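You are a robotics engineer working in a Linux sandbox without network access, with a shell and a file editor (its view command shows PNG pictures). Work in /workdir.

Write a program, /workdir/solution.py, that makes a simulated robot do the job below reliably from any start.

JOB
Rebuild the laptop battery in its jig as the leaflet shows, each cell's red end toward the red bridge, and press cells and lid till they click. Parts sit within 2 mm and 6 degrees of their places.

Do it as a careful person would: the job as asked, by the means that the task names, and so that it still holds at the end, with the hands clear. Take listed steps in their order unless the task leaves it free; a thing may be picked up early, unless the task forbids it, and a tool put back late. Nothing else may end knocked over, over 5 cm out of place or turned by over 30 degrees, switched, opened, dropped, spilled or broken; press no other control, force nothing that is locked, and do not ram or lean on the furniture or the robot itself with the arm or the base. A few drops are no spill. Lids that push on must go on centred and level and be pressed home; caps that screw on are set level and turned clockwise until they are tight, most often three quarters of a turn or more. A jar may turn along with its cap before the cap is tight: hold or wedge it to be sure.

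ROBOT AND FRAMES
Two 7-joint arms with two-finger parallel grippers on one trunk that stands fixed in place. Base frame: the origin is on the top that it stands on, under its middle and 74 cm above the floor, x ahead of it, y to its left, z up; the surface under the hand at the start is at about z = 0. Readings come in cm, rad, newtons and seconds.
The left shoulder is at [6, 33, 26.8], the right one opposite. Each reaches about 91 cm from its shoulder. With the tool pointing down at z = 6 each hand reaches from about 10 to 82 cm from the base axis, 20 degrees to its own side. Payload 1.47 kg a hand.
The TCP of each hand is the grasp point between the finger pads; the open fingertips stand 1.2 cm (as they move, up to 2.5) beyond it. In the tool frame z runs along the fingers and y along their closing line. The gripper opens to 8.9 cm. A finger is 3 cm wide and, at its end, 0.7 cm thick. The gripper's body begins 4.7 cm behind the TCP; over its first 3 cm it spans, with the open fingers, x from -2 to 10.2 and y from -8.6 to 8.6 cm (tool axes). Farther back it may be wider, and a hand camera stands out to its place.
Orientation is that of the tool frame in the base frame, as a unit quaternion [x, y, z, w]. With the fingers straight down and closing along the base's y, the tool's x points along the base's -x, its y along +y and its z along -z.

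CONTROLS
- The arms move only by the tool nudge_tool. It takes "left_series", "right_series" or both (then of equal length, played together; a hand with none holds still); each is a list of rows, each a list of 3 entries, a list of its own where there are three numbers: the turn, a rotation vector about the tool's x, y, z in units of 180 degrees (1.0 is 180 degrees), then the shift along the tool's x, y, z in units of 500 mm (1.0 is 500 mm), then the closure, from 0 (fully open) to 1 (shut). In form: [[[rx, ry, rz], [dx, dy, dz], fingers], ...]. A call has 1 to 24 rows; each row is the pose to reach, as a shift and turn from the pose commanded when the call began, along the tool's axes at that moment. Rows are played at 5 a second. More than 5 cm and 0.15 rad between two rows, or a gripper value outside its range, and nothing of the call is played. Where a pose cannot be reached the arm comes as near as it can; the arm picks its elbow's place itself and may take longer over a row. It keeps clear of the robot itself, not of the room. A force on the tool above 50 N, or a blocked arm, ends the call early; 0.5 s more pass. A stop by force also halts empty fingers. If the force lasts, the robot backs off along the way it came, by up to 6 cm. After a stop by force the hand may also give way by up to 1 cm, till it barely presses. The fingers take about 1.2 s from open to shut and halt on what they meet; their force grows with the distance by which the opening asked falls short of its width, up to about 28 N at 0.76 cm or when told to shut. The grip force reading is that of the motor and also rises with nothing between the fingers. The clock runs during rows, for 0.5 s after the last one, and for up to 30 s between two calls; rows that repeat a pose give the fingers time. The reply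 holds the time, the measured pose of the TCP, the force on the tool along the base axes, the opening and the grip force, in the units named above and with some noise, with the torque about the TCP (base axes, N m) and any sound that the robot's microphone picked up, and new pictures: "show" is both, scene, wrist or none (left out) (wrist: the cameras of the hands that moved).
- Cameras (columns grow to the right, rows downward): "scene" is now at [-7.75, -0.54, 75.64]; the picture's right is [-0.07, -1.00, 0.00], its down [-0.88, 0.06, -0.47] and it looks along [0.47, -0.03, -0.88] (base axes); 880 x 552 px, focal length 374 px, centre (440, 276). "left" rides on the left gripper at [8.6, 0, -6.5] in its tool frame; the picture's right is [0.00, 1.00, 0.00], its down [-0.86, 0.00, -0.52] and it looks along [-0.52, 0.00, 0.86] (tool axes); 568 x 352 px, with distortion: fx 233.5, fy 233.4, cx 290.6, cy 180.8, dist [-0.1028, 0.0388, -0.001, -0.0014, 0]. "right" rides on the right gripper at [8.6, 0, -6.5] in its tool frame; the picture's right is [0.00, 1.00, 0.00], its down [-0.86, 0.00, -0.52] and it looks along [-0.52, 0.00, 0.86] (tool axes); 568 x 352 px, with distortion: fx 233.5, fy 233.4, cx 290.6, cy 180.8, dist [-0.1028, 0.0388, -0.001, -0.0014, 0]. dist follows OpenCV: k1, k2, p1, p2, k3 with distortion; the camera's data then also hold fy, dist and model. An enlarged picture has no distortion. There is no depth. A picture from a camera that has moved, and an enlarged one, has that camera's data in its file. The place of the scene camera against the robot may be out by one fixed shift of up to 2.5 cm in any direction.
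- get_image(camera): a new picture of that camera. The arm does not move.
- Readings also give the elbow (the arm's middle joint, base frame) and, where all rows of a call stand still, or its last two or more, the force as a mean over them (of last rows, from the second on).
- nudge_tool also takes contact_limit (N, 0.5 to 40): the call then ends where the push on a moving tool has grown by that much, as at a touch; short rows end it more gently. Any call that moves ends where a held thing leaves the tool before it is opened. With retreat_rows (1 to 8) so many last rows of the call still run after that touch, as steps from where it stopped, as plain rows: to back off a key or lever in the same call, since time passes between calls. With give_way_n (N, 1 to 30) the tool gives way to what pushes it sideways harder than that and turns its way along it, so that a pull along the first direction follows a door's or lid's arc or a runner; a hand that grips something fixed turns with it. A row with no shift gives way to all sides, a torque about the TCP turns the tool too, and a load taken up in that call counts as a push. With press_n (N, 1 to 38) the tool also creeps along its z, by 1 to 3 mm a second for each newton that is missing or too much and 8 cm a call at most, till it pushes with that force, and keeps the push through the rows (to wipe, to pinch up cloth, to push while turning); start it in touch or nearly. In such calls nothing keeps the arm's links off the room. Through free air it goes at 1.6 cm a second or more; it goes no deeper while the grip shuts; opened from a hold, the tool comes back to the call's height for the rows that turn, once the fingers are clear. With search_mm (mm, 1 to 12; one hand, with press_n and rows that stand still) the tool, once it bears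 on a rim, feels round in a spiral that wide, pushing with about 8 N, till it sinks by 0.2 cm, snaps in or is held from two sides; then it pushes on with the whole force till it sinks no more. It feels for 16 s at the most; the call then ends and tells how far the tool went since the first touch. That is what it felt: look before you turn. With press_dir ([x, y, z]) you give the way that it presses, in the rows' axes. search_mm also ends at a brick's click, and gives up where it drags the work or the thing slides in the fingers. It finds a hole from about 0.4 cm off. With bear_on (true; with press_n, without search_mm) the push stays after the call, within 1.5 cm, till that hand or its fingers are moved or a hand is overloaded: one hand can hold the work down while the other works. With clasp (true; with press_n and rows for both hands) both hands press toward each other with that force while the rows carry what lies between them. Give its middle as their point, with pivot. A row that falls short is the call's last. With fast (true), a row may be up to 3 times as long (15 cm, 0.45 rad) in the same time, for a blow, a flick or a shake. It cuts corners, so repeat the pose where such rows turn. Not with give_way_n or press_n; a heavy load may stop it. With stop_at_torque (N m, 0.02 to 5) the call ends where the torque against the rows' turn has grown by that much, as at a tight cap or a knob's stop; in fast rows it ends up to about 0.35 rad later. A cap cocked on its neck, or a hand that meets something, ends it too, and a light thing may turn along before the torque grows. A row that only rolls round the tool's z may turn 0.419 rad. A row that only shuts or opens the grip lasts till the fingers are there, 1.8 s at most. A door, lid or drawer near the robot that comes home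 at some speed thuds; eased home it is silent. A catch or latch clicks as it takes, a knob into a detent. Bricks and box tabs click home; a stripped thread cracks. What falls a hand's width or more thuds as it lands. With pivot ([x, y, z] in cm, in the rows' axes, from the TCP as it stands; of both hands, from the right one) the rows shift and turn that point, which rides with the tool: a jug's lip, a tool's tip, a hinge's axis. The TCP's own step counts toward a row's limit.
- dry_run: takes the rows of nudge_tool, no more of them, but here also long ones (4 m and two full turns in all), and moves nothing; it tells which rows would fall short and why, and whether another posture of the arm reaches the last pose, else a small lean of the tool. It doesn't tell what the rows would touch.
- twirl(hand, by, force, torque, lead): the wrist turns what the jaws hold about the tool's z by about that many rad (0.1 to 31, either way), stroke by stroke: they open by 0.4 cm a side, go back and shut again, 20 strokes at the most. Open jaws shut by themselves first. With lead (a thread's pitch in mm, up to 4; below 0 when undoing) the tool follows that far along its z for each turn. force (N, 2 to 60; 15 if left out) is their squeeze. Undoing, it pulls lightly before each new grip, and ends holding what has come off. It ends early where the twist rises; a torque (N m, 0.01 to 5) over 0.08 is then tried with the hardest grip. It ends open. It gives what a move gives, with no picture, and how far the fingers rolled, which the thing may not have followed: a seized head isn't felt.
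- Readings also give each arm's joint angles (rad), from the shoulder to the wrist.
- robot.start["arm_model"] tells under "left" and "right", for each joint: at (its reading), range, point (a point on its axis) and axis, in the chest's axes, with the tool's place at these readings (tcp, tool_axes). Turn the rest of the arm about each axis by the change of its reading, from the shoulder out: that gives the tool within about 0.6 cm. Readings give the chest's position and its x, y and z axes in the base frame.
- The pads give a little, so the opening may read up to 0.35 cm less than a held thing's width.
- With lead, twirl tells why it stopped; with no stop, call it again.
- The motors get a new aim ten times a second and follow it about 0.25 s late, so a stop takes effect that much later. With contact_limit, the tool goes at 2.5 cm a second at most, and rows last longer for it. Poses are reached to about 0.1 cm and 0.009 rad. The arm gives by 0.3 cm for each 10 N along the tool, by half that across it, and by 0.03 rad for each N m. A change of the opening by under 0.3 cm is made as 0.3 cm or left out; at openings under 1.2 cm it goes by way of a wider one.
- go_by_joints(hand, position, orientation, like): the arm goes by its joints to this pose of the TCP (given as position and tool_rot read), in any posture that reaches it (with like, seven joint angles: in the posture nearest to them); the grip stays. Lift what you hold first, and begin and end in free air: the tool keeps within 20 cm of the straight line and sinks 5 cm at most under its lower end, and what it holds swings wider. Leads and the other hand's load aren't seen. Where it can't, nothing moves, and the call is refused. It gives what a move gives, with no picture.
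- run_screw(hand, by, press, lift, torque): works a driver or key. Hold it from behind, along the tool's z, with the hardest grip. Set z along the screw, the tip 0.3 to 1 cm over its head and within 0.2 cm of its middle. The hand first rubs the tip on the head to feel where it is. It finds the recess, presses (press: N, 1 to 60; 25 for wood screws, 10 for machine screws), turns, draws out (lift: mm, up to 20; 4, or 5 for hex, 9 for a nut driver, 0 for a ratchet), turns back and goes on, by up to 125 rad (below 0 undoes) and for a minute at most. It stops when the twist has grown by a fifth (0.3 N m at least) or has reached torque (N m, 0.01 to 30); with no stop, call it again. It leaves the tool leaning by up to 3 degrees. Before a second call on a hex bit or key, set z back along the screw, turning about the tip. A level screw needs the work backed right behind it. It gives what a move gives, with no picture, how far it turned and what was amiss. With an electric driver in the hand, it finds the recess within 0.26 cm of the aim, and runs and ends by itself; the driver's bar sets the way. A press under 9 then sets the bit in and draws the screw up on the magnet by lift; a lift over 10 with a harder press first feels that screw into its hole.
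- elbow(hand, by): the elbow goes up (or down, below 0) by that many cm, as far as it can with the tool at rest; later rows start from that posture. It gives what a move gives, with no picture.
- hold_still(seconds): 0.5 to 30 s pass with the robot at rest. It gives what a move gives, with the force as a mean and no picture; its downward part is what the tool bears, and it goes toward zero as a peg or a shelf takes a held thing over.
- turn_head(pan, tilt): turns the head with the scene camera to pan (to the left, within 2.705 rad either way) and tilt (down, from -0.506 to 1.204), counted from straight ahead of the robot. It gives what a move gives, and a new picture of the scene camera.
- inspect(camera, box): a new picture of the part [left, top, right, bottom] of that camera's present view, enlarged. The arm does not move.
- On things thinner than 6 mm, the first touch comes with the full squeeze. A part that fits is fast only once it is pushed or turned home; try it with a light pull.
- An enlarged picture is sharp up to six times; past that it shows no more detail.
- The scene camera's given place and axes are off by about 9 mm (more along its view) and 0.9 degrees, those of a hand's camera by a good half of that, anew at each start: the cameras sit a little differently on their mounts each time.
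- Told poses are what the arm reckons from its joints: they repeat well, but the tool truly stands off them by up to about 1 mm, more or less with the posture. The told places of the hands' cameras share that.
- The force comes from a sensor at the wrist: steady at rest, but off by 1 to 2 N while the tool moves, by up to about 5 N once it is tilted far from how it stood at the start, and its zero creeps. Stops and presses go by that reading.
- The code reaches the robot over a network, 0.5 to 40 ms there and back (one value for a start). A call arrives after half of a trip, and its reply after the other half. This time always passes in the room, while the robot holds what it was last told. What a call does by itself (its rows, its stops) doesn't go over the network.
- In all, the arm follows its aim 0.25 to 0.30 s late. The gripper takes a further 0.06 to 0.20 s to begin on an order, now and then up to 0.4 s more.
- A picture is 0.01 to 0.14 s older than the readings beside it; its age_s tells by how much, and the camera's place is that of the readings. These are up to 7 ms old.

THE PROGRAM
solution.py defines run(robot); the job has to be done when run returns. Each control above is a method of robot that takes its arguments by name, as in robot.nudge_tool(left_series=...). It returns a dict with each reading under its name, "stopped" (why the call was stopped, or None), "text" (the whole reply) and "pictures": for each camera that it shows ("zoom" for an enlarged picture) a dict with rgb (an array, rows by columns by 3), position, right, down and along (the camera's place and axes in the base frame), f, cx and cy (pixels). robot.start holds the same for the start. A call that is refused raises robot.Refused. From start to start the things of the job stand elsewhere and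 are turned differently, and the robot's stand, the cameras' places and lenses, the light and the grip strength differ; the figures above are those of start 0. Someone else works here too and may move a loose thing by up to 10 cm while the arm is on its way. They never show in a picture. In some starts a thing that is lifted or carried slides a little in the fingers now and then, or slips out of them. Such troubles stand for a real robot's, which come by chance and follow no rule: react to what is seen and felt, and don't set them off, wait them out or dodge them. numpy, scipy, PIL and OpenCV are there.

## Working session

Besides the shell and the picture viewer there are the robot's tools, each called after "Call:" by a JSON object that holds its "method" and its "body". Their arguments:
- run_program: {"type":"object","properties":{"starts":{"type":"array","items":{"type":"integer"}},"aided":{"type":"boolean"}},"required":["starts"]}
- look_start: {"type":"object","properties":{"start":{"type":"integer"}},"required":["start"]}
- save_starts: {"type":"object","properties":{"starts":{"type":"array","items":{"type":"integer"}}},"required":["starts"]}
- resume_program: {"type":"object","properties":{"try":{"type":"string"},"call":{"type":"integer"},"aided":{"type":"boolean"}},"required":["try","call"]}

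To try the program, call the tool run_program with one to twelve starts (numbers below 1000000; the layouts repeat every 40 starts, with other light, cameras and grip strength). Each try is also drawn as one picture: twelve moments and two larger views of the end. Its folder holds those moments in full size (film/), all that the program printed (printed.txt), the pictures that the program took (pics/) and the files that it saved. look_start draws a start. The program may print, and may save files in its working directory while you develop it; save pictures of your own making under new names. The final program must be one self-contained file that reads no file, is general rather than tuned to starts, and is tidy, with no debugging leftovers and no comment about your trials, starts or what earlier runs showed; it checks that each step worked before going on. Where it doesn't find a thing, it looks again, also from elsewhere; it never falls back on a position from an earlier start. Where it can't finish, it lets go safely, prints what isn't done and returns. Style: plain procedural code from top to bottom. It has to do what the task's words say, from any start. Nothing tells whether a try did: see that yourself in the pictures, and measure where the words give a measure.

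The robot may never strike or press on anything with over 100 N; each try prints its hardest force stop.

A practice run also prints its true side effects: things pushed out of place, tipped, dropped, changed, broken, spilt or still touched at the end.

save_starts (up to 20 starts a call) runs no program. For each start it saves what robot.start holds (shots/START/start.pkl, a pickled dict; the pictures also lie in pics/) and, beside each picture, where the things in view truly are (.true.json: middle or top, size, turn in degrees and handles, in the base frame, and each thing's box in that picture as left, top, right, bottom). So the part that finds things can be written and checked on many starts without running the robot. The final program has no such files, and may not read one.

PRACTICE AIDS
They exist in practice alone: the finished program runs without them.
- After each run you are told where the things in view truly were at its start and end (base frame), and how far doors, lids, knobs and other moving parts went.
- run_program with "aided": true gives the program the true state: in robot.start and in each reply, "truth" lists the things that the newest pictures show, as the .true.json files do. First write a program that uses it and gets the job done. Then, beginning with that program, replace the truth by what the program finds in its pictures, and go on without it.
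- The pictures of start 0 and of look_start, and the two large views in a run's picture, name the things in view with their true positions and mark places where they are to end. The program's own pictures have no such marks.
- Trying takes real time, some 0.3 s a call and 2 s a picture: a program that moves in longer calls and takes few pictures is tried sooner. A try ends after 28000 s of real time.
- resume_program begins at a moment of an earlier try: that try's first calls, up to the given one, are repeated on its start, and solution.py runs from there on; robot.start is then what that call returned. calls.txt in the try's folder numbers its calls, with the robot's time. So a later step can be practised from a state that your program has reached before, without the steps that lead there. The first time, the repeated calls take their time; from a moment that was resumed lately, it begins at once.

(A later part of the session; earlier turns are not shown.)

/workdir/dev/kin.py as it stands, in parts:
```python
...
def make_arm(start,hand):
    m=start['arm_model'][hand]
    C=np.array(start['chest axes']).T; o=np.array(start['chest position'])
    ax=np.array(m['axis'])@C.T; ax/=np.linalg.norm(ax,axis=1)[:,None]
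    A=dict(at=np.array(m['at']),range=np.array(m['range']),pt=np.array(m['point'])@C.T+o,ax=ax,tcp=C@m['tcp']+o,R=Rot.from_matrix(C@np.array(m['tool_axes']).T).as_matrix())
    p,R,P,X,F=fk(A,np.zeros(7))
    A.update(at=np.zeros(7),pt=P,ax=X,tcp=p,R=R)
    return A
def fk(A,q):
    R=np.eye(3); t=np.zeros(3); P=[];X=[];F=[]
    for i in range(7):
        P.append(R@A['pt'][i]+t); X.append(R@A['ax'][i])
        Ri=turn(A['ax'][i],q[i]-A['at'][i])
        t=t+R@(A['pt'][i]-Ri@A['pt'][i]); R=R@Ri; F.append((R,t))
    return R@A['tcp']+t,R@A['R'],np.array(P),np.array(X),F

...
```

View /workdir/view/a.png

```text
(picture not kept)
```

```bash
cd /workdir; cat >> dev/kin.py <<'E'

def unit(v): return v/np.linalg.norm(v)
def wrap(a): return (a+np.pi)%(2*np.pi)-np.pi
def jac(A,q):
    p,R,P,X,F=fk(A,q)
    return p,R,np.vstack([np.cross(X,p-P).T,X.T])
def track(A,q,p,R,n=30,w=None):
    q=np.array(q,float); p0,R0=fk(A,q)[:2]; rv=Rot.from_matrix(R@R0.T).as_rotvec()
    W=np.ones(7) if w is None else np.array(w)
    for k in list(range(1,n+1))+[n]*3:
        pk=p0+(p-p0)*k/n; Rk=Rot.from_rotvec(rv*k/n).as_matrix()@R0
        pc,Rc,J=jac(A,q)
        e=np.r_[pk-pc,Rot.from_matrix(Rk@Rc.T).as_rotvec()]
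        q=q+W*(np.linalg.pinv(J*W)@e)
    return q
E
python3 - <<'E'
import sys,pickle,re; sys.path.insert(0,'/workdir/dev')
from kin import *
np.set_printoptions(precision=2,suppress=True,linewidth=150)
st=pickle.load(open(f'/workdir/shots/3/start.pkl','rb'))
A=make_arm(st,'right')
for run in ('005','006'):
    q=np.array(st['right_joint angles'])
    for l in open(f'/workdir/runs/{run}_start3/printed.txt'):
        m=re.findall(r'\[([^\]]*)\]',l)
        if len(m)==3 and ',' in m[1] and len(m[1].split(','))==7:
            qn=np.array(eval(m[1])); p,R=fk(A,qn)[:2]
            print(qn,track(A,q,p,R)-qn); q=qn
    print()
A=make_arm(st,'left'); qn=np.array([0.555, -0.965, -0.497, 2.475, -0.408, 1.574, -2.889]);p,R=fk(A,qn)[:2];print(qn,track(A,st['left_joint angles'],p,R)-qn)
E
```

```text
[ 1.13  0.33 -0.51  1.87  0.46  1.47 -2.69] [ 0.02  0.   -0.03 -0.    0.01  0.   -0.01]
[ 1.11  0.24 -0.61  2.12  0.39  1.34 -2.85] [-0.03 -0.    0.03  0.   -0.01 -0.    0.01]
[ 1.12  0.34 -0.53  1.98  0.46  1.37 -2.77] [ 0.02  0.   -0.02 -0.    0.01  0.   -0.01]
[ 1.15  0.46 -0.49  1.81  0.54  1.42 -2.71] [-0.02 -0.    0.02  0.   -0.01 -0.    0.01]
[ 1.14  0.58 -0.42  1.61  0.58  1.46 -2.62] [ 0.02  0.   -0.02 -0.    0.01  0.01 -0.01]
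[ 1.72  0.13 -0.56  2.26 -0.14  0.7  -1.88] [-0.02 -0.    0.02 -0.   -0.01  0.    0.  ]
[ 1.68 -0.06 -0.58  2.46 -0.3   0.67 -1.81] [ 0.02 -0.   -0.02 -0.   -0.    0.    0.  ]
[ 1.64 -0.28 -0.63  2.63 -0.5   0.7  -1.75] [-0.04  0.01  0.04  0.    0.02 -0.01 -0.01]
[ 1.49 -0.5  -0.62  2.79 -0.63  0.76 -1.76] [ 0.01 -0.   -0.01 -0.   -0.01  0.    0.  ]
[ 2.16 -2.02 -1.19  2.67 -1.46  1.97 -3.06] [-0.47  1.16  0.05  0.08  0.62 -1.07 -0.38]
[ 2.32 -1.75 -1.25  2.56 -1.44  1.73 -2.97] [ 0.07 -0.19  0.05 -0.   -0.08  0.19  0.02]
[ 2.74 -1.58 -1.33  2.24 -1.48  1.6  -2.85] [ 0.02 -0.06  0.03 -0.   -0.04  0.06  0.  ]
[ 2.44 -2.02 -1.16  2.44 -1.59  2.   -3.06] [-0.13  0.35 -0.13  0.    0.17 -0.34 -0.02]
[ 2.69 -1.56 -1.4   1.74 -0.99  1.85 -1.7 ] [ 0.08 -0.26  0.21 -0.03 -0.2   0.22  0.1 ]
[ 2.54 -1.39 -1.3   2.43 -1.41  1.66 -1.27] [ 0. -0.  0. -0. -0.  0.  0.]
[ 2.76 -1.24 -1.42  2.15 -1.26  1.68 -0.3 ] [-0.  0. -0.  0.  0. -0. -0.]
[ 2.56 -1.38 -1.29  2.51 -1.39  1.66 -1.17] [ 0. -0.  0. -0. -0.  0.  0.]
[ 2.63 -1.37 -1.26  2.57 -1.35  1.66 -1.04] [-0.  0. -0.  0.  0. -0. -0.]
[ 2.84 -1.3  -1.23  2.63 -1.26  1.63 -0.76] [ 0. -0. -0. -0. -0.  0.  0.]
[ 2.59 -1.63 -1.39  2.05 -0.99  1.75 -1.51] [ 0. -0.  0. -0. -0.  0.  0.]
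[ 2.3  -1.7  -1.26  2.65 -1.4   1.66 -2.88] [ 0.04 -0.13  0.02 -0.   -0.05  0.12  0.02]
[ 2.39 -1.46 -1.45  1.92 -0.91  1.83 -1.85] [-0.  0. -0.  0.  0. -0. -0.]
[ 2.17 -1.53 -1.38  2.52 -0.85  1.64 -1.52] [-0.  0. -0.  0.  0. -0. -0.]
[ 2.13 -2.02 -1.15  2.56 -1.45  2.05 -3.06] [-0.1   0.22 -0.07  0.01  0.09 -0.22 -0.03]
[ 2.93 -1.35 -1.35  2.   -0.95  2.19 -2.62] [ 0.03 -0.12  0.06 -0.01 -0.05  0.09  0.06]

[ 0.43  0.44 -0.27  1.81  0.2   1.45 -3.06] [ 0.41  0.12 -0.49 -0.01  0.2   0.06 -0.17]
[ 0.49 -0.28 -0.18  2.74 -0.21  0.52 -2.66] [ 0.01 -0.   -0.01 -0.   -0.    0.    0.  ]
[ 0.37 -0.12  0.06  2.54 -0.24  0.72 -1.49] [ 0.  0. -0. -0. -0.  0.  0.]
[ 0.31  0.1   0.03  2.24 -0.08  0.96 -0.31] [ 0.01 -0.   -0.01  0.    0.   -0.   -0.  ]
[ 0.24  0.04 -0.07  2.33  0.17  0.89  0.75] [ 0.01  0.   -0.01 -0.    0.    0.   -0.  ]
[ 0.26  0.09 -0.02  2.28  0.08  1.03  0.19] [ 0.  0. -0. -0.  0.  0. -0.]
[ 0.28 -0.05  0.    2.45  0.09  1.    0.22] [ 0. -0. -0.  0. -0. -0.  0.]
[ 0.33 -0.36  0.06  2.75  0.14  1.    0.29] [ 0.  0. -0.  0. -0. -0.  0.]
[ 0.5  -0.26  0.04  2.67 -0.19  0.83 -0.9 ] [ 0.01  0.   -0.01 -0.   -0.    0.    0.  ]
[ 0.7  -0.44 -0.4   2.86 -0.42  0.57 -2.47] [-0.03  0.    0.04  0.    0.03 -0.01 -0.02]
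[ 0.69 -0.64 -0.32  2.99 -0.44  0.65 -2.39] [-0.  0.  0.  0.  0. -0. -0.]
[ 1.26 -1.4  -0.73  3.16 -0.9   1.34 -1.82] [-0.45  0.18  0.58  0.06  0.6  -0.31 -0.42]
[ 2.22 -0.97 -1.75  1.96 -0.63  1.58 -2.34] [-0.   -0.01  0.01 -0.   -0.01  0.01  0.01]
[ 2.08 -0.94 -1.66  2.15 -0.62  1.51 -2.28] [ 0.  0. -0.  0.  0. -0. -0.]
[ 1.82 -0.94 -1.45  2.49 -0.58  1.43 -2.18] [ 0.   -0.01 -0.   -0.   -0.    0.    0.  ]
[ 2.15 -0.98 -1.79  1.77 -0.7   1.73 -2.53] [ 0.  0. -0.  0.  0. -0. -0.]
[ 1.51 -0.94 -1.38  2.47 -0.64  1.59 -2.41] [ 0. -0. -0. -0. -0.  0.  0.]
[ 0.79 -0.95 -1.2   2.64 -0.36  1.1  -1.53] [ 0.01 -0.01 -0.   -0.   -0.01  0.    0.01]
[ 1.15 -0.02 -0.83  2.42 -0.45  0.91 -0.94] [ 0.03 -0.   -0.03 -0.   -0.    0.    0.  ]
[ 1.14 -0.38 -0.72  2.67 -0.65  1.04 -0.67] [-0.02  0.01  0.02  0.    0.01 -0.01 -0.01]
[ 1.1  -0.72 -0.54  2.91 -0.65  1.22 -0.51] [-0.01  0.    0.01  0.    0.   -0.   -0.  ]
[ 0.76  0.51 -0.85  1.87  0.35  1.31 -0.25] [ 0.01  0.   -0.01 -0.    0.01  0.   -0.  ]
[ 0.9   0.54 -0.81  1.83  0.42  1.33 -0.09] [-0.01 -0.01  0.02  0.   -0.01 -0.    0.01]
[ 1.26  0.42 -0.17  1.81  0.09  0.92 -1.75] [ 0.02  0.   -0.02 -0.    0.01  0.   -0.01]

[ 0.56 -0.96 -0.5   2.48 -0.41  1.57 -2.89] [-0.12  0.05  0.07  0.01  0.06 -0.04 -0.08]
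```

```bash
cd /workdir; cat > dev/base.py <<'E'
import numpy as np, cv2, pickle
from scipy.spatial.transform import Rotation as Rot
np.set_printoptions(precision=3, suppress=True, linewidth=170)

DOWN = np.diag([-1., 1, -1])
SIDE = {'left': 1, 'right': -1}
S = {}

def unit(v): return np.asarray(v, float) / np.linalg.norm(v)
def rot(axis, a):
    a = np.asarray(a, float)
    i, j = {'x': (1, 2), 'y': (2, 0), 'z': (0, 1)}[axis]
    M = np.zeros(a.shape + (3, 3))
    M[..., 3 - i - j, 3 - i - j] = 1
    M[..., i, i] = M[..., j, j] = np.cos(a)
    M[..., j, i] = np.sin(a)
    M[..., i, j] = -np.sin(a)
    return M
def rz(d): return rot('z', np.radians(d))
def ry(d): return rot('y', np.radians(d))
def rx(d): return rot('x', np.radians(d))

UPPER, FORE, HAND = np.array([5.25, 0, 29.3]), np.array([-7.75, 0, 34.25]), np.array([-7.6, 0, 24.68])
FLIP = np.diag([-1., -1, 1])
def signs(hand): return np.array([-SIDE[hand], 1] * 4)[:7]
def shoulder(hand): return np.array([6, 33 * SIDE[hand], 26.8])

def frames(hand, q):
    q = np.atleast_2d(q) * signs(hand)
    R, Rs = np.eye(3), []
    for i in range(7):
        R = R @ rot('zy'[i % 2], q[:, i]); Rs.append(R)
    s = np.tile(shoulder(hand), (len(q), 1)); e = s + Rs[2] @ UPPER; w = e + Rs[3] @ FORE
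    return Rs[:6] + [Rs[6] @ FLIP], [s, s, s, e, w, w, w + Rs[5] @ HAND]

def postures(hand, p, R):
    q7 = np.arange(-2.9, 2.91, 0.04)
    R6 = R @ FLIP @ rot('z', -q7)
    d = p - R6 @ HAND - shoulder(hand)
    a, b = np.linalg.norm(UPPER), np.linalg.norm(FORE)
    out = []
    with np.errstate(invalid='ignore', divide='ignore'):
        q4 = np.arccos(((d * d).sum(1) - a * a - b * b) / (2 * a * b)) + np.arctan2(UPPER[0], UPPER[2]) - np.arctan2(FORE[0], FORE[2])
        d4 = rot('y', -q4) @ UPPER + FORE
        dx, dz = (d * R6[:, :, 0]).sum(1), (d * R6[:, :, 2]).sum(1)
        for branch in (1, -1):
            t = np.arctan2(dx, dz) + branch * np.arccos(d4[:, 2] / np.hypot(dx, dz))
            f = np.sin(t)[:, None] * R6[:, :, 0] + np.cos(t)[:, None] * R6[:, :, 2]
            x = (d - d4[:, 2:] * f) / d4[:, :1]
            R4 = np.stack([x, np.cross(f, x), f], -1)
            R3 = R4 @ rot('y', -q4)
            M = R4.transpose(0, 2, 1) @ R6
            q5, q6 = np.arctan2(-M[:, 0, 1], M[:, 1, 1]), np.arctan2(-M[:, 2, 0], M[:, 2, 2])
            for s in (1, -1):
                out.append(np.stack([np.arctan2(s * R3[:, 1, 2], s * R3[:, 0, 2]), s * np.arccos(R3[:, 2, 2]), np.arctan2(s * R3[:, 2, 1], -s * R3[:, 2, 0]), q4, q5, q6, q7], -1))
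    q = np.vstack(out) * signs(hand)
    q = q[np.isfinite(q).all(1)]
    return q[((q > LO) & (q < HI)).all(1)]
LO = np.array([-2.8, -1.8, -2.8, .5, -2.8, -1.4, -2.91]); HI = np.array([2.8, 1.8, 2.8, 3.05, 2.8, 2.8, 2.91])

def note(r):
    S['r'] = r
    return r

def pose(hand):
    r = S['r']
    return np.array(r[hand + '_position'], float), Rot.from_quat(r[hand + '_tool_rot']).as_matrix()

def init(robot):
    S['robot'] = robot
    note(robot.start)
    S['cmd'] = {h: pose(h) for h in ('left', 'right')}
    S['grip'] = {h: max(0., 1 - robot.start[h + '_finger_gap'] / 8.9) for h in ('left', 'right')}

def go(hand, p=None, R=None, grip=None, step=4.0, hold=0, **kw):
    p0, R0 = S['cmd'][hand]
    p = p0 if p is None else np.array(p, float)
    R = R0 if R is None else R
    g = S['grip'][hand] if grip is None else grip
    rv = Rot.from_matrix(R0.T @ R).as_rotvec()
    n = int(max(1, np.ceil(np.linalg.norm(p - p0) / step), np.ceil(np.linalg.norm(rv) / 0.14)))
    path = [(p0 + (p - p0) * k / n, R0 @ Rot.from_rotvec(rv * k / n).as_matrix()) for k in range(1, n + 1)]
    path += [path[-1]] * hold
    while path:
        part, path = path[:24], path[24:]
        pc, Rc = S['cmd'][hand]
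        rows = [[list(Rot.from_matrix(Rc.T @ Rk).as_rotvec() / np.pi), list(Rc.T @ (pk - pc) / 50), g] for pk, Rk in part]
        r = note(S['robot'].nudge_tool(**{hand + '_series': rows}, **kw))
        S['grip'][hand] = g
        if r['stopped']:
            S['cmd'][hand] = pose(hand)
            print('STOP', r['stopped'])
            return r
        S['cmd'][hand] = part[-1]
    return r

def jump(hand, p, R):
    Q = postures(hand, np.array(p, float), R)
    q0 = np.array(S['r'][hand + '_joint angles'])
    e = frames(hand, Q)[1][3]
    q = Q[np.argmin(Q[:, 4] ** 2 + Q[:, 2] ** 2 + .3 * Q[:, 0] ** 2 + 5 * np.maximum(0, abs(Q[:, 6]) - 2.5) ** 2 - e[:, 2] / 10 + (np.maximum(0, e[:, 1] - 34) / 4) ** 2)]
    t = S['r']['clock']
    r = note(S['robot'].go_by_joints(hand=hand, position=list(map(float, p)), orientation=list(Rot.from_matrix(R).as_quat()), like=list(q)))
    S['cmd'][hand] = (np.array(p, float), R)
    print('jump', np.array(p), 'dq', abs(q - q0).max().round(2), 'dt', round(r['clock'] - t, 1), 'err', pose(hand)[0] - p, 'q', q, 'dq', np.array(r[hand + '_joint angles']) - q, r['stopped'])
    return r

CAMP = np.array([8.6, 0, -6.5])
def look_pose(target, dist, yaw=0, tilt=0):
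    """camera looks at target; tilt = tool pitch from straight down (31 -> camera straight down)"""
    R = rz(yaw) @ ry(tilt) @ DOWN
    along = R @ np.array([-0.517, 0, 0.856])
    return np.array(target, float) - along * dist - R @ CAMP, R

def project(pic, P):
    P = np.atleast_2d(P) - pic['position']
    x = P @ pic['right'] / (P @ pic['along']); y = P @ pic['down'] / (P @ pic['along'])
    if pic.get('dist') is not None:
        k1, k2, p1, p2, k3 = pic['dist']
        r2 = x * x + y * y
        g = 1 + k1 * r2 + k2 * r2 ** 2 + k3 * r2 ** 3
        x, y = x * g + 2 * p1 * x * y + p2 * (r2 + 2 * x * x), y * g + p1 * (r2 + 2 * y * y) + 2 * p2 * x * y
    return np.stack([pic['cx'] + pic['f'] * x, pic['cy'] + pic.get('fy', pic['f']) * y], -1)

LOG = []
def zoom(cam, c=(290, 180), z=3, tag=''):
    w, h = 568 / z / 2, 352 / z / 2
    r = S['robot'].inspect(camera=cam, box=[int(c[0] - w), int(c[1] - h), int(c[0] + w), int(c[1] + h)])
    LOG.append(dict(tag=tag, cam=cam, pic=r['pictures']['zoom'], r={k: v for k, v in S['r'].items() if k != 'pictures'}, cmd=S['cmd'].get(cam)))
    return r['pictures']['zoom']
def dump():
    pickle.dump(LOG, open('log.pkl', 'wb'))
E
cat dev/base.py > solution.py; cat >> solution.py <<'E'
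def run(robot):
    init(robot)
    sh=np.array([30.8,4.8,1.6])
    print(jump('left',[40,35,22],rz(90)@DOWN)['text'])
    for hand in ('right','left'):
        s=SIDE[hand]
        for dy,d,yaw,tilt,z in [(0,26,20,31,2),(0,26,180,31,2),(0,26,180,0,2),(-7,20,180,0,3),(7,20,180,0,3),(-7,20,90,0,3),(7,20,90,0,3),(0,20,90,-15,3),(-7,20,90,31,3),(7,20,90,31,3),(-7,20,10,0,3),(7,20,10,0,3),(-7,20,270,0,3),(7,20,270,0,3)]:
            p,R=look_pose(sh+[0,dy,0],d,yaw*s,tilt)
            try: jump(hand,p,R)
            except robot.Refused as e:
                print('REFUSED',e); continue
            zoom(hand,z=z)
        if hand=='right': jump(hand,[35,-25,20],rz(-90)@DOWN)
    # finger tip
    jump('left',[42,12,6],rz(90)@DOWN)
    for g in (0,.25,.5,.7,.8,.9,.95,1):
        r=go('left',[42,12,3.5],grip=g,hold=3)
        zoom('left',c=(290,260),z=2,tag='finger')
        r=go('left',[42,12,0],step=.3,contact_limit=3)
        print(g,r['left_finger_gap'],r['left_position'],r['left_contact_force'],r['left_grip_force'],r['clock'])
        go('left',[42,12,3.5])
    print(r['text'])
    dump()
E
python3 - <<'E'
import sys,pickle; sys.path.insert(0,'/workdir/dev')
from base import *
for h in ('left','right'):
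    Q=postures(h,np.array([30,5,5.]),rz(40*SIDE[h])@DOWN); Rs,P=frames(h,Q); print(len(Q),abs(P[6]-[30,5,5]).max(),abs(Rs[6]-rz(40*SIDE[h])@DOWN).max())
print(frames('left',[0.555, -0.965, -0.497, 2.475, -0.408, 1.574, -2.889])[1][6])
E
```

```text
158 1.8118839761882555e-13 5.551115123125783e-15
127 4.618527782440651e-14 1.1788513133722433e-15
[[30.283 38.936 29.673]]
```

Call:
{"method": "run_program", "body": {"starts": [32]}}

```text
start 32: the program ran to its end; ended at 117 s after 91 calls; force stops 0; side effects: none; picture: runs/007_start32/film.png
truly, at the start (base frame, cm): protection board middle [45.8, -20.2, 1.6], turned 79.0 degrees; blue contact bridge middle [25.0, -17.0, 1.6], turned 0.0 degrees; white contact bridge middle [29.8, -17.0, 1.6], turned 0.0 degrees; white contact bridge middle [34.6, -17.0, 1.6], turned 0.0 degrees; red contact bridge middle [39.4, -17.0, 1.6], turned 0.0 degrees; round cell middle [35.1, 47.4, 0.9], turned 125.0 degrees; round cell middle [20.0, 43.3, 0.9], turned 15.0 degrees; round cell middle [31.9, 23.8, 1.8], turned 109.0 degrees; round cell middle [19.7, 29.0, 1.5], turned 17.0 degrees; round cell middle [49.0, 34.1, 0.9], turned 66.0 degrees; round cell middle [38.8, 28.4, 1.5], turned 91.0 degrees; battery lid middle [35.8, -26.7, 1.5], turned 0.0 degrees; cell tray middle [33.8, 31.8, 1.0], turned -90.0 degrees; battery shell middle [30.8, 4.8, 2.0], turned -90.0 degrees; pack jig middle [30.8, 4.8, 1.0], turned -90.0 degrees; pack parts tray middle [35.8, -22.2, 0.8], turned -90.0 degrees
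truly, at the end (base frame, cm): protection board middle [45.8, -20.2, 1.6], turned 79.0 degrees; blue contact bridge middle [25.0, -17.0, 1.6], turned 0.0 degrees; white contact bridge middle [29.8, -17.0, 1.6], turned 0.0 degrees; white contact bridge middle [34.6, -17.0, 1.6], turned 0.0 degrees; red contact bridge middle [39.4, -17.0, 1.6], turned 0.0 degrees; round cell middle [35.1, 47.4, 0.9], turned 125.0 degrees; round cell middle [31.9, 23.8, 1.8], turned 109.0 degrees; round cell middle [19.7, 29.0, 1.5], turned 17.0 degrees; round cell middle [49.0, 34.1, 0.9], turned 66.0 degrees; round cell middle [38.8, 28.4, 1.5], turned 91.0 degrees; battery lid middle [35.8, -26.7, 1.5], turned 0.0 degrees; battery shell middle [30.8, 4.8, 2.0], turned -90.0 degrees; pack jig middle [30.8, 4.8, 1.0], turned -90.0 degrees; pack parts tray middle [35.8, -22.2, 0.8], turned -90.0 degrees; cell tray middle [33.8, 31.8, 1.0], turned -90.0 degrees; battery leaflet middle [62.9, 4.1, 13.3], turned -89.0 degrees
ft hand): the force on the tool changed by as much as was asked; the commanded pose now lies on the row's line, as far along as the tool got
0.25 6.67 [42.06, 12.04, 1.75] [0.6, 0.6, 0.8] 0.1 91.2
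STOP stopped in row 7 (left hand): the force on the tool changed by as much as was asked; the commanded pose now lies on the row's line, as far along as the tool got
0.5 4.49 [42.05, 11.93, 2.15] [0.0, 0.2, 0.6] 0.1 95.6
STOP stopped in row 6 (left hand): the force on the tool changed by as much as was asked; the commanded pose now lies on the row's line, as far along as the tool got
0.7 2.73 [41.91, 12.05, 2.29] [-0.3, 0.4, 0.8] 0.2 100.0
STOP stopped in row 6 (left hand): the force on the tool changed by as much as was asked; the commanded pose now lies on the row's line, as far along as the tool got
0.8 1.79 [42.04, 11.95, 2.3] [0.5, 0.1, 0.9] 0.3 104.3
STOP stopped in row 6 (left hand): the force on the tool changed by as much as was asked; the commanded pose now lies on the row's line, as far along as the tool got
0.9 0.82 [41.95, 12.02, 2.28] [-0.3, 0.3, 1.1] 0.3 108.4
STOP stopped in row 6 (left hand): the force on the tool changed by as much as was asked; the commanded pose now lies on the row's line, as far along as the tool got
0.95 0.39 [42.02, 12.03, 2.28] [0.1, -0.1, 0.4] 0.0 112.3
STOP stopped in row 6 (left hand): the force on the tool changed by as much as was asked; the commanded pose now lies on the row's line, as far along as the tool got
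1 0.0 [41.97, 12.0, 2.22] [0.2, 0.0, 0.6] 22.8 116.5
clock: 116.5
left_position: [41.97, 12.0, 2.22]
left_tool_rot: [0.708, -0.706, 0.001, 0.001]
left_contact_force: [0.2, 0.0, 0.6]
left_moment: [-0.01, 0.01, 0.01]
left_finger_gap: 0.0
left_grip_force: 22.8
left_joint angles: [0.361, 0.236, 0.157, 2.447, -0.079, 0.463, -0.983]
left_elbow: [16.81, 27.99, 54.1]
right_position: [35.0, -25.0, 20.03]
right_tool_rot: [0.708, 0.706, 0.002, 0.001]
right_contact_force: [0.1, 0.1, -0.2]
right_moment: [-0.01, 0.02, -0.01]
right_finger_gap: 8.89
right_grip_force: 0.1
right_joint angles: [0.22, -0.569, 0.045, 2.639, 0.028, 1.068, -1.325]
right_elbow: [-5.21, -35.32, 54.29]
left joints allow a turn about the tool's z of: [2.793, -4.887]
chest position: [-0.0, 0.03, 26.81]
chest axes: [[1.0, 0.0, 0.0], [0.0, 1.0, 0.0], [0.0, 0.0, 1.0]]
head pan, tilt: [0.173, 1.038]
stopped in row 6 (left hand): the force on the tool changed by as much as was asked; the commanded pose now lies on the row's line, as far along as the tool got
```

```bash
cd /workdir; d=$(ls -d runs/* | tail -1); ls $d; cat $d/printed.txt | cut -c1-230
```

```text
calls.txt
film
film.png
log.pkl
pics
printed.txt
solution.py
jump [40 35 22] dq 1.2 dt 2.1 err [0.05 0.   0.  ] q [-0.033 -0.432 -0.023  2.482 -0.011  1.091 -1.62 ] dq [ 0.019  0.001 -0.017 -0.    -0.008 -0.     0.007] None
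clock: 2.1
left_position: [40.05, 35.0, 22.0]
left_tool_rot: [0.707, -0.707, 0.0, 0.0]
left_contact_force: [0.1, 0.3, 0.2]
left_moment: [-0.05, 0.0, 0.0]
left_finger_gap: 8.89
left_grip_force: 0.0
left_joint angles: [-0.014, -0.431, -0.04, 2.482, -0.019, 1.091, -1.613]
left_elbow: [-1.49, 33.09, 55.6]
right_position: [38.36, -7.79, 29.47]
right_tool_rot: [0.0, 1.0, 0.001, 0.0]
right_contact_force: [0.1, -0.1, 0.0]
right_moment: [0.01, 0.02, 0.0]
right_finger_gap: 8.89
right_grip_force: 0.1
right_joint angles: [0.745, -0.232, -0.075, 2.093, -0.017, 1.281, -2.464]
right_elbow: [5.01, -34.39, 56.51]
chest position: [-0.0, 0.03, 26.81]
chest axes: [[1.0, 0.0, 0.0], [0.0, 1.0, 0.0], [0.0, 0.0, 1.0]]
head pan, tilt: [0.173, 1.038]
jump [34.525  3.444 17.599] dq 0.47 dt 1.5 err [ 0.015  0.016 -0.059] q [ 0.404  0.241  0.309  1.938  0.413  1.278 -2.26 ] dq [-0.015  0.003  0.016 -0.002 -0.001 -0.     0.002] None
jump [26.835  4.8   17.599] dq 4.0 dt 5.2 err [ 0.005 -0.02  -0.009] q [ 0.924 -0.152  0.335  2.446 -0.683  0.785  1.74 ] dq [-0.076 -0.005  0.073  0.001  0.016 -0.007 -0.014] None
jump [35.642  4.8   17.356] dq 0.79 dt 1.9 err [ 0.008 -0.03  -0.026] q [ 0.536  0.102  0.379  2.091 -0.046  0.956  0.94 ] dq [-0.004 -0.001  0.003 -0.    -0.001 -0.     0.002] None
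jump [32.54 -2.2  12.22] dq 0.39 dt 1.2 err [ 0.02 -0.06 -0.02] q [ 0.868 -0.049 -0.008  2.429 -0.001  0.762  0.86 ] dq [-0.053  0.     0.052  0.     0.003  0.001 -0.001] None
jump [32.54 11.8  12.22] dq 0.44 dt 2.1 err [ 0.02 -0.11 -0.06] q [ 0.815  0.299  0.236  1.989 -0.091  0.863  1.1  ] dq [ 0.002 -0.002 -0.004  0.004  0.004 -0.003 -0.002] None
jump [30.8  -0.46 12.22] dq 1.76 dt 3.5 err [-0.02 -0.   -0.05] q [ 0.728 -0.042  0.191  2.42   0.012  0.763 -0.66 ] dq [-0.124 -0.003  0.125  0.004  0.011 -0.006 -0.007] None
jump [30.8  13.54 12.22] dq 0.46 dt 2.2 err [ 0.01 -0.14  0.01] q [ 0.854  0.32   0.245  1.96  -0.1    0.873 -0.42 ] dq [-0.013 -0.004  0.01   0.007  0.001 -0.002  0.001] None
jump [30.8    9.229 11.408] dq 0.27 dt 1.2 err [ 0.01  -0.009 -0.008] q [ 0.994  0.374  0.109  1.867 -0.173  1.144 -0.38 ] dq [-0.029  0.001  0.031 -0.003 -0.01   0.004  0.003] None
jump [30.8   -6.178 11.599] dq 1.32 dt 3.1 err [ 0.04   0.028 -0.009] q [ 0.883 -0.303 -0.163  2.81   0.96   0.431 -1.7  ] dq [-0.035  0.003  0.037 -0.002  0.016  0.005 -0.014] None
jump [30.8    7.822 11.599] dq 0.34 dt 2.0 err [ 0.01  -0.102  0.001] q [ 1.035  0.041 -0.017  2.475  1.075  0.313 -1.54 ] dq [-0.052 -0.003  0.052  0.003 -0.    -0.001 -0.006] None
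jump [29.086 -1.898 12.22 ] dq 1.04 dt 2.8 err [-0.006  0.068 -0.01 ] q [ 0.729 -0.112  0.203  2.496  0.033  0.756 -2.06 ] dq [ 0.004  0.    -0.004 -0.002  0.002 -0.    -0.003] None
jump [29.086 12.102 12.22 ] dq 0.45 dt 2.1 err [ 0.024 -0.052  0.04 ] q [ 0.901  0.255  0.206  2.048 -0.069  0.845 -1.82 ] dq [ 0.01  -0.004 -0.012  0.003  0.008  0.    -0.009] None
jump [30.8  -3.94 12.22] dq 4.25 dt 6.3 err [ 0.03  0.02 -0.05] q [ 0.758 -0.128  0.106  2.514  0.02   0.755  2.42 ] dq [ 0.057  0.001 -0.057  0.003 -0.01  -0.006  0.009] None
jump [30.8  10.06 12.22] dq 0.43 dt 1.4 err [-0.07  0.02 -0.03] q [ 0.866  0.225  0.189  2.088 -0.057  0.833  2.66 ] dq [ 0.036 -0.002 -0.035 -0.001  0.008  0.001 -0.005] None
jump [ 35 -25  20] dq 3.99 dt 5.3 err [-0.01  0.04 -0.06] q [ 0.192 -0.567  0.071  2.638  0.044  1.07  -1.34 ] dq [ 0.028 -0.002 -0.026  0.004 -0.014 -0.005  0.015] None
jump [34.525  6.156 17.599] dq 0.85 dt 1.7 err [-0.025 -0.096  0.011] q [ 0.707  0.066 -0.187  2.136  0.428  1.335 -2.46 ] dq [-0.164  0.     0.17  -0.001 -0.009 -0.002  0.01 ] None
jump [26.835  4.8   17.599] dq 3.63 dt 4.8 err [-0.015  0.04  -0.029] q [ 0.413 -0.665  0.783  2.791 -0.061  0.612  1.18 ] dq [-0.005 -0.003  0.004  0.002  0.01  -0.001 -0.009] None
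jump [35.642  4.8   17.356] dq 0.63 dt 1.5 err [ 0.078  0.03  -0.006] q [ 0.602 -0.134  0.155  2.352  0.026  0.923  0.74 ] dq [-0.014  0.     0.009 -0.001  0.005  0.    -0.01 ] None
jump [32.54 -2.2  12.22] dq 0.21 dt 1.1 err [-0.05 -0.01 -0.03] q [ 0.673  0.057  0.253  2.305 -0.02   0.781  0.94 ] dq [-0.013  0.004  0.014 -0.006 -0.008  0.01   0.004] None
jump [32.54 11.8  12.22] dq 0.36 dt 1.9 err [ 0.04 -0.07  0.02] q [ 0.499 -0.276  0.179  2.655  0.07   0.76   0.62 ] dq [-0.007  0.004  0.008 -0.004 -0.     0.001  0.   ] None
jump [30.8  -3.94 12.22] dq 1.2 dt 3.0 err [-0.01 -0.    0.07] q [ 0.825  0.069  0.156  2.29  -0.015  0.784 -0.58 ] dq [-0.127  0.003  0.127 -0.005 -0.011  0.008  0.008] None
jump [30.8  10.06 12.22] dq 0.38 dt 2.0 err [ 0.04 -0.1  -0.03] q [ 0.633 -0.28   0.116  2.661  0.046  0.76  -0.86 ] dq [-0.036  0.002  0.038 -0.003  0.017 -0.001 -0.013] None
jump [30.8    0.371 11.408] dq 0.44 dt 2.1 err [ 0.01   0.079 -0.038] q [ 0.828  0.126  0.166  2.214 -0.189  1.033 -0.46 ] dq [-0.004 -0.002  0.003  0.003 -0.001 -0.002 -0.001] None
jump [30.8    1.778 11.599] dq 1.28 dt 3.0 err [-0.02  -0.058 -0.019] q [ 0.782 -0.189  0.058  2.708  1.086  0.411 -1.7  ] dq [-0.014  0.001  0.021  0.001  0.012 -0.003 -0.009] None
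jump [30.8   15.778 11.599] dq 0.55 dt 1.5 err [0.    0.002 0.031] q [ 0.214 -0.497  0.146  2.924  0.931  0.744 -1.94 ] dq [ 0.025 -0.002 -0.027  0.003 -0.006 -0.009  0.003] None
jump [29.086 -2.502 12.22 ] dq 1.35 dt 2.2 err [-0.026 -0.028 -0.07 ] q [-0.478  0.03   1.474  2.368 -0.043  0.771 -1.94 ] dq [ 0.139 -0.018 -0.139  0.002  0.024 -0.005 -0.015] None
jump [29.086 11.498 12.22 ] dq 1.03 dt 2.1 err [-0.006 -0.028  0.03 ] q [ 0.454 -0.378  0.308  2.73   0.16   0.78  -2.34 ] dq [-0.005 -0.004  0.006  0.003  0.006 -0.003 -0.009] None
jump [30.8  -0.46 12.22] dq 4.85 dt 6.2 err [ 0.05 -0.08 -0.02] q [ 0.749 -0.019  0.184  2.393  0.005  0.767  2.5  ] dq [-0.177  0.005  0.176 -0.007  0.004  0.004 -0.006] None
jump [30.8  13.54 12.22] dq 0.36 dt 1.2 err [-0.   -0.02 -0.04] q [ 0.432 -0.373  0.242  2.732  0.125  0.777  2.14 ] dq [-0.013 -0.001  0.015  0.001  0.009 -0.002 -0.009] None
jump [42 12  6] dq 3.15 dt 4.3 err [ 0.02 -0.06  0.02] q [ 0.395  0.129  0.131  2.438 -0.031  0.576 -1.02 ] dq [-0.016  0.     0.016 -0.003 -0.     0.003  0.001] None
STOP stopped in row 10 (left hand): the force on the tool changed by as much as was asked; the commanded pose now lies on the row's line, as far along as the tool got
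0 8.89 [41.96, 11.95, 1.01] [0.6, -0.1, 0.5] 0.1 86.5
STOP stopped in row 8 (left hand): the force on the tool changed by as much as was asked; the commanded pose now lies on the row's line, as far along as the tool got
0.25 6.67 [42.06, 12.04, 1.75] [0.6, 0.6, 0.8] 0.1 91.2
STOP stopped in row 7 (left hand): the force on the tool changed by as much as was asked; the commanded pose now lies on the row's line, as far along as the tool got
0.5 4.49 [42.05, 11.93, 2.15] [0.0, 0.2, 0.6] 0.1 95.6
STOP stopped in row 6 (left hand): the force on the tool changed by as much as was asked; the commanded pose now lies on the row's line, as far along as the tool got
0.7 2.73 [41.91, 12.05, 2.29] [-0.3, 0.4, 0.8] 0.2 100.0
STOP stopped in row 6 (left hand): the force on the tool changed by as much as was asked; the commanded pose now lies on the row's line, as far along as the tool got
0.8 1.79 [42.04, 11.95, 2.3] [0.5, 0.1, 0.9] 0.3 104.3
STOP stopped in row 6 (left hand): the force on the tool changed by as much as was asked; the commanded pose now lies on the row's line, as far along as the tool got
0.9 0.82 [41.95, 12.02, 2.28] [-0.3, 0.3, 1.1] 0.3 108.4
STOP stopped in row 6 (left hand): the force on the tool changed by as much as was asked; the commanded pose now lies on the row's line, as far along as the tool got
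0.95 0.39 [42.02, 12.03, 2.28] [0.1, -0.1, 0.4] 0.0 112.3
STOP stopped in row 6 (left hand): the force on the tool changed by as much as was asked; the commanded pose now lies on the row's line, as far along as the tool got
1 0.0 [41.97, 12.0, 2.22] [0.2, 0.0, 0.6] 22.8 116.5
clock: 116.5
left_position: [41.97, 12.0, 2.22]
left_tool_rot: [0.708, -0.706, 0.001, 0.001]
left_contact_force: [0.2, 0.0, 0.6]
left_moment: [-0.01, 0.01, 0.01]
left_finger_gap: 0.0
left_grip_force: 22.8
left_joint angles: [0.361, 0.236, 0.157, 2.447, -0.079, 0.463, -0.983]
left_elbow: [16.81, 27.99, 54.1]
right_position: [35.0, -25.0, 20.03]
right_tool_rot: [0.708, 0.706, 0.002, 0.001]
right_contact_force: [0.1, 0.1, -0.2]
right_moment: [-0.01, 0.02, -0.01]
right_finger_gap: 8.89
right_grip_force: 0.1
right_joint angles: [0.22, -0.569, 0.045, 2.639, 0.028, 1.068, -1.325]
right_elbow: [-5.21, -35.32, 54.29]
left joints allow a turn about the tool's z of: [2.793, -4.887]
chest position: [-0.0, 0.03, 26.81]
chest axes: [[1.0, 0.0, 0.0], [0.0, 1.0, 0.0], [0.0, 0.0, 1.0]]
head pan, tilt: [0.173, 1.038]
stopped in row 6 (left hand): the force on the tool changed by as much as was asked; the commanded pose now lies on the row's line, as far along as the tool got
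```

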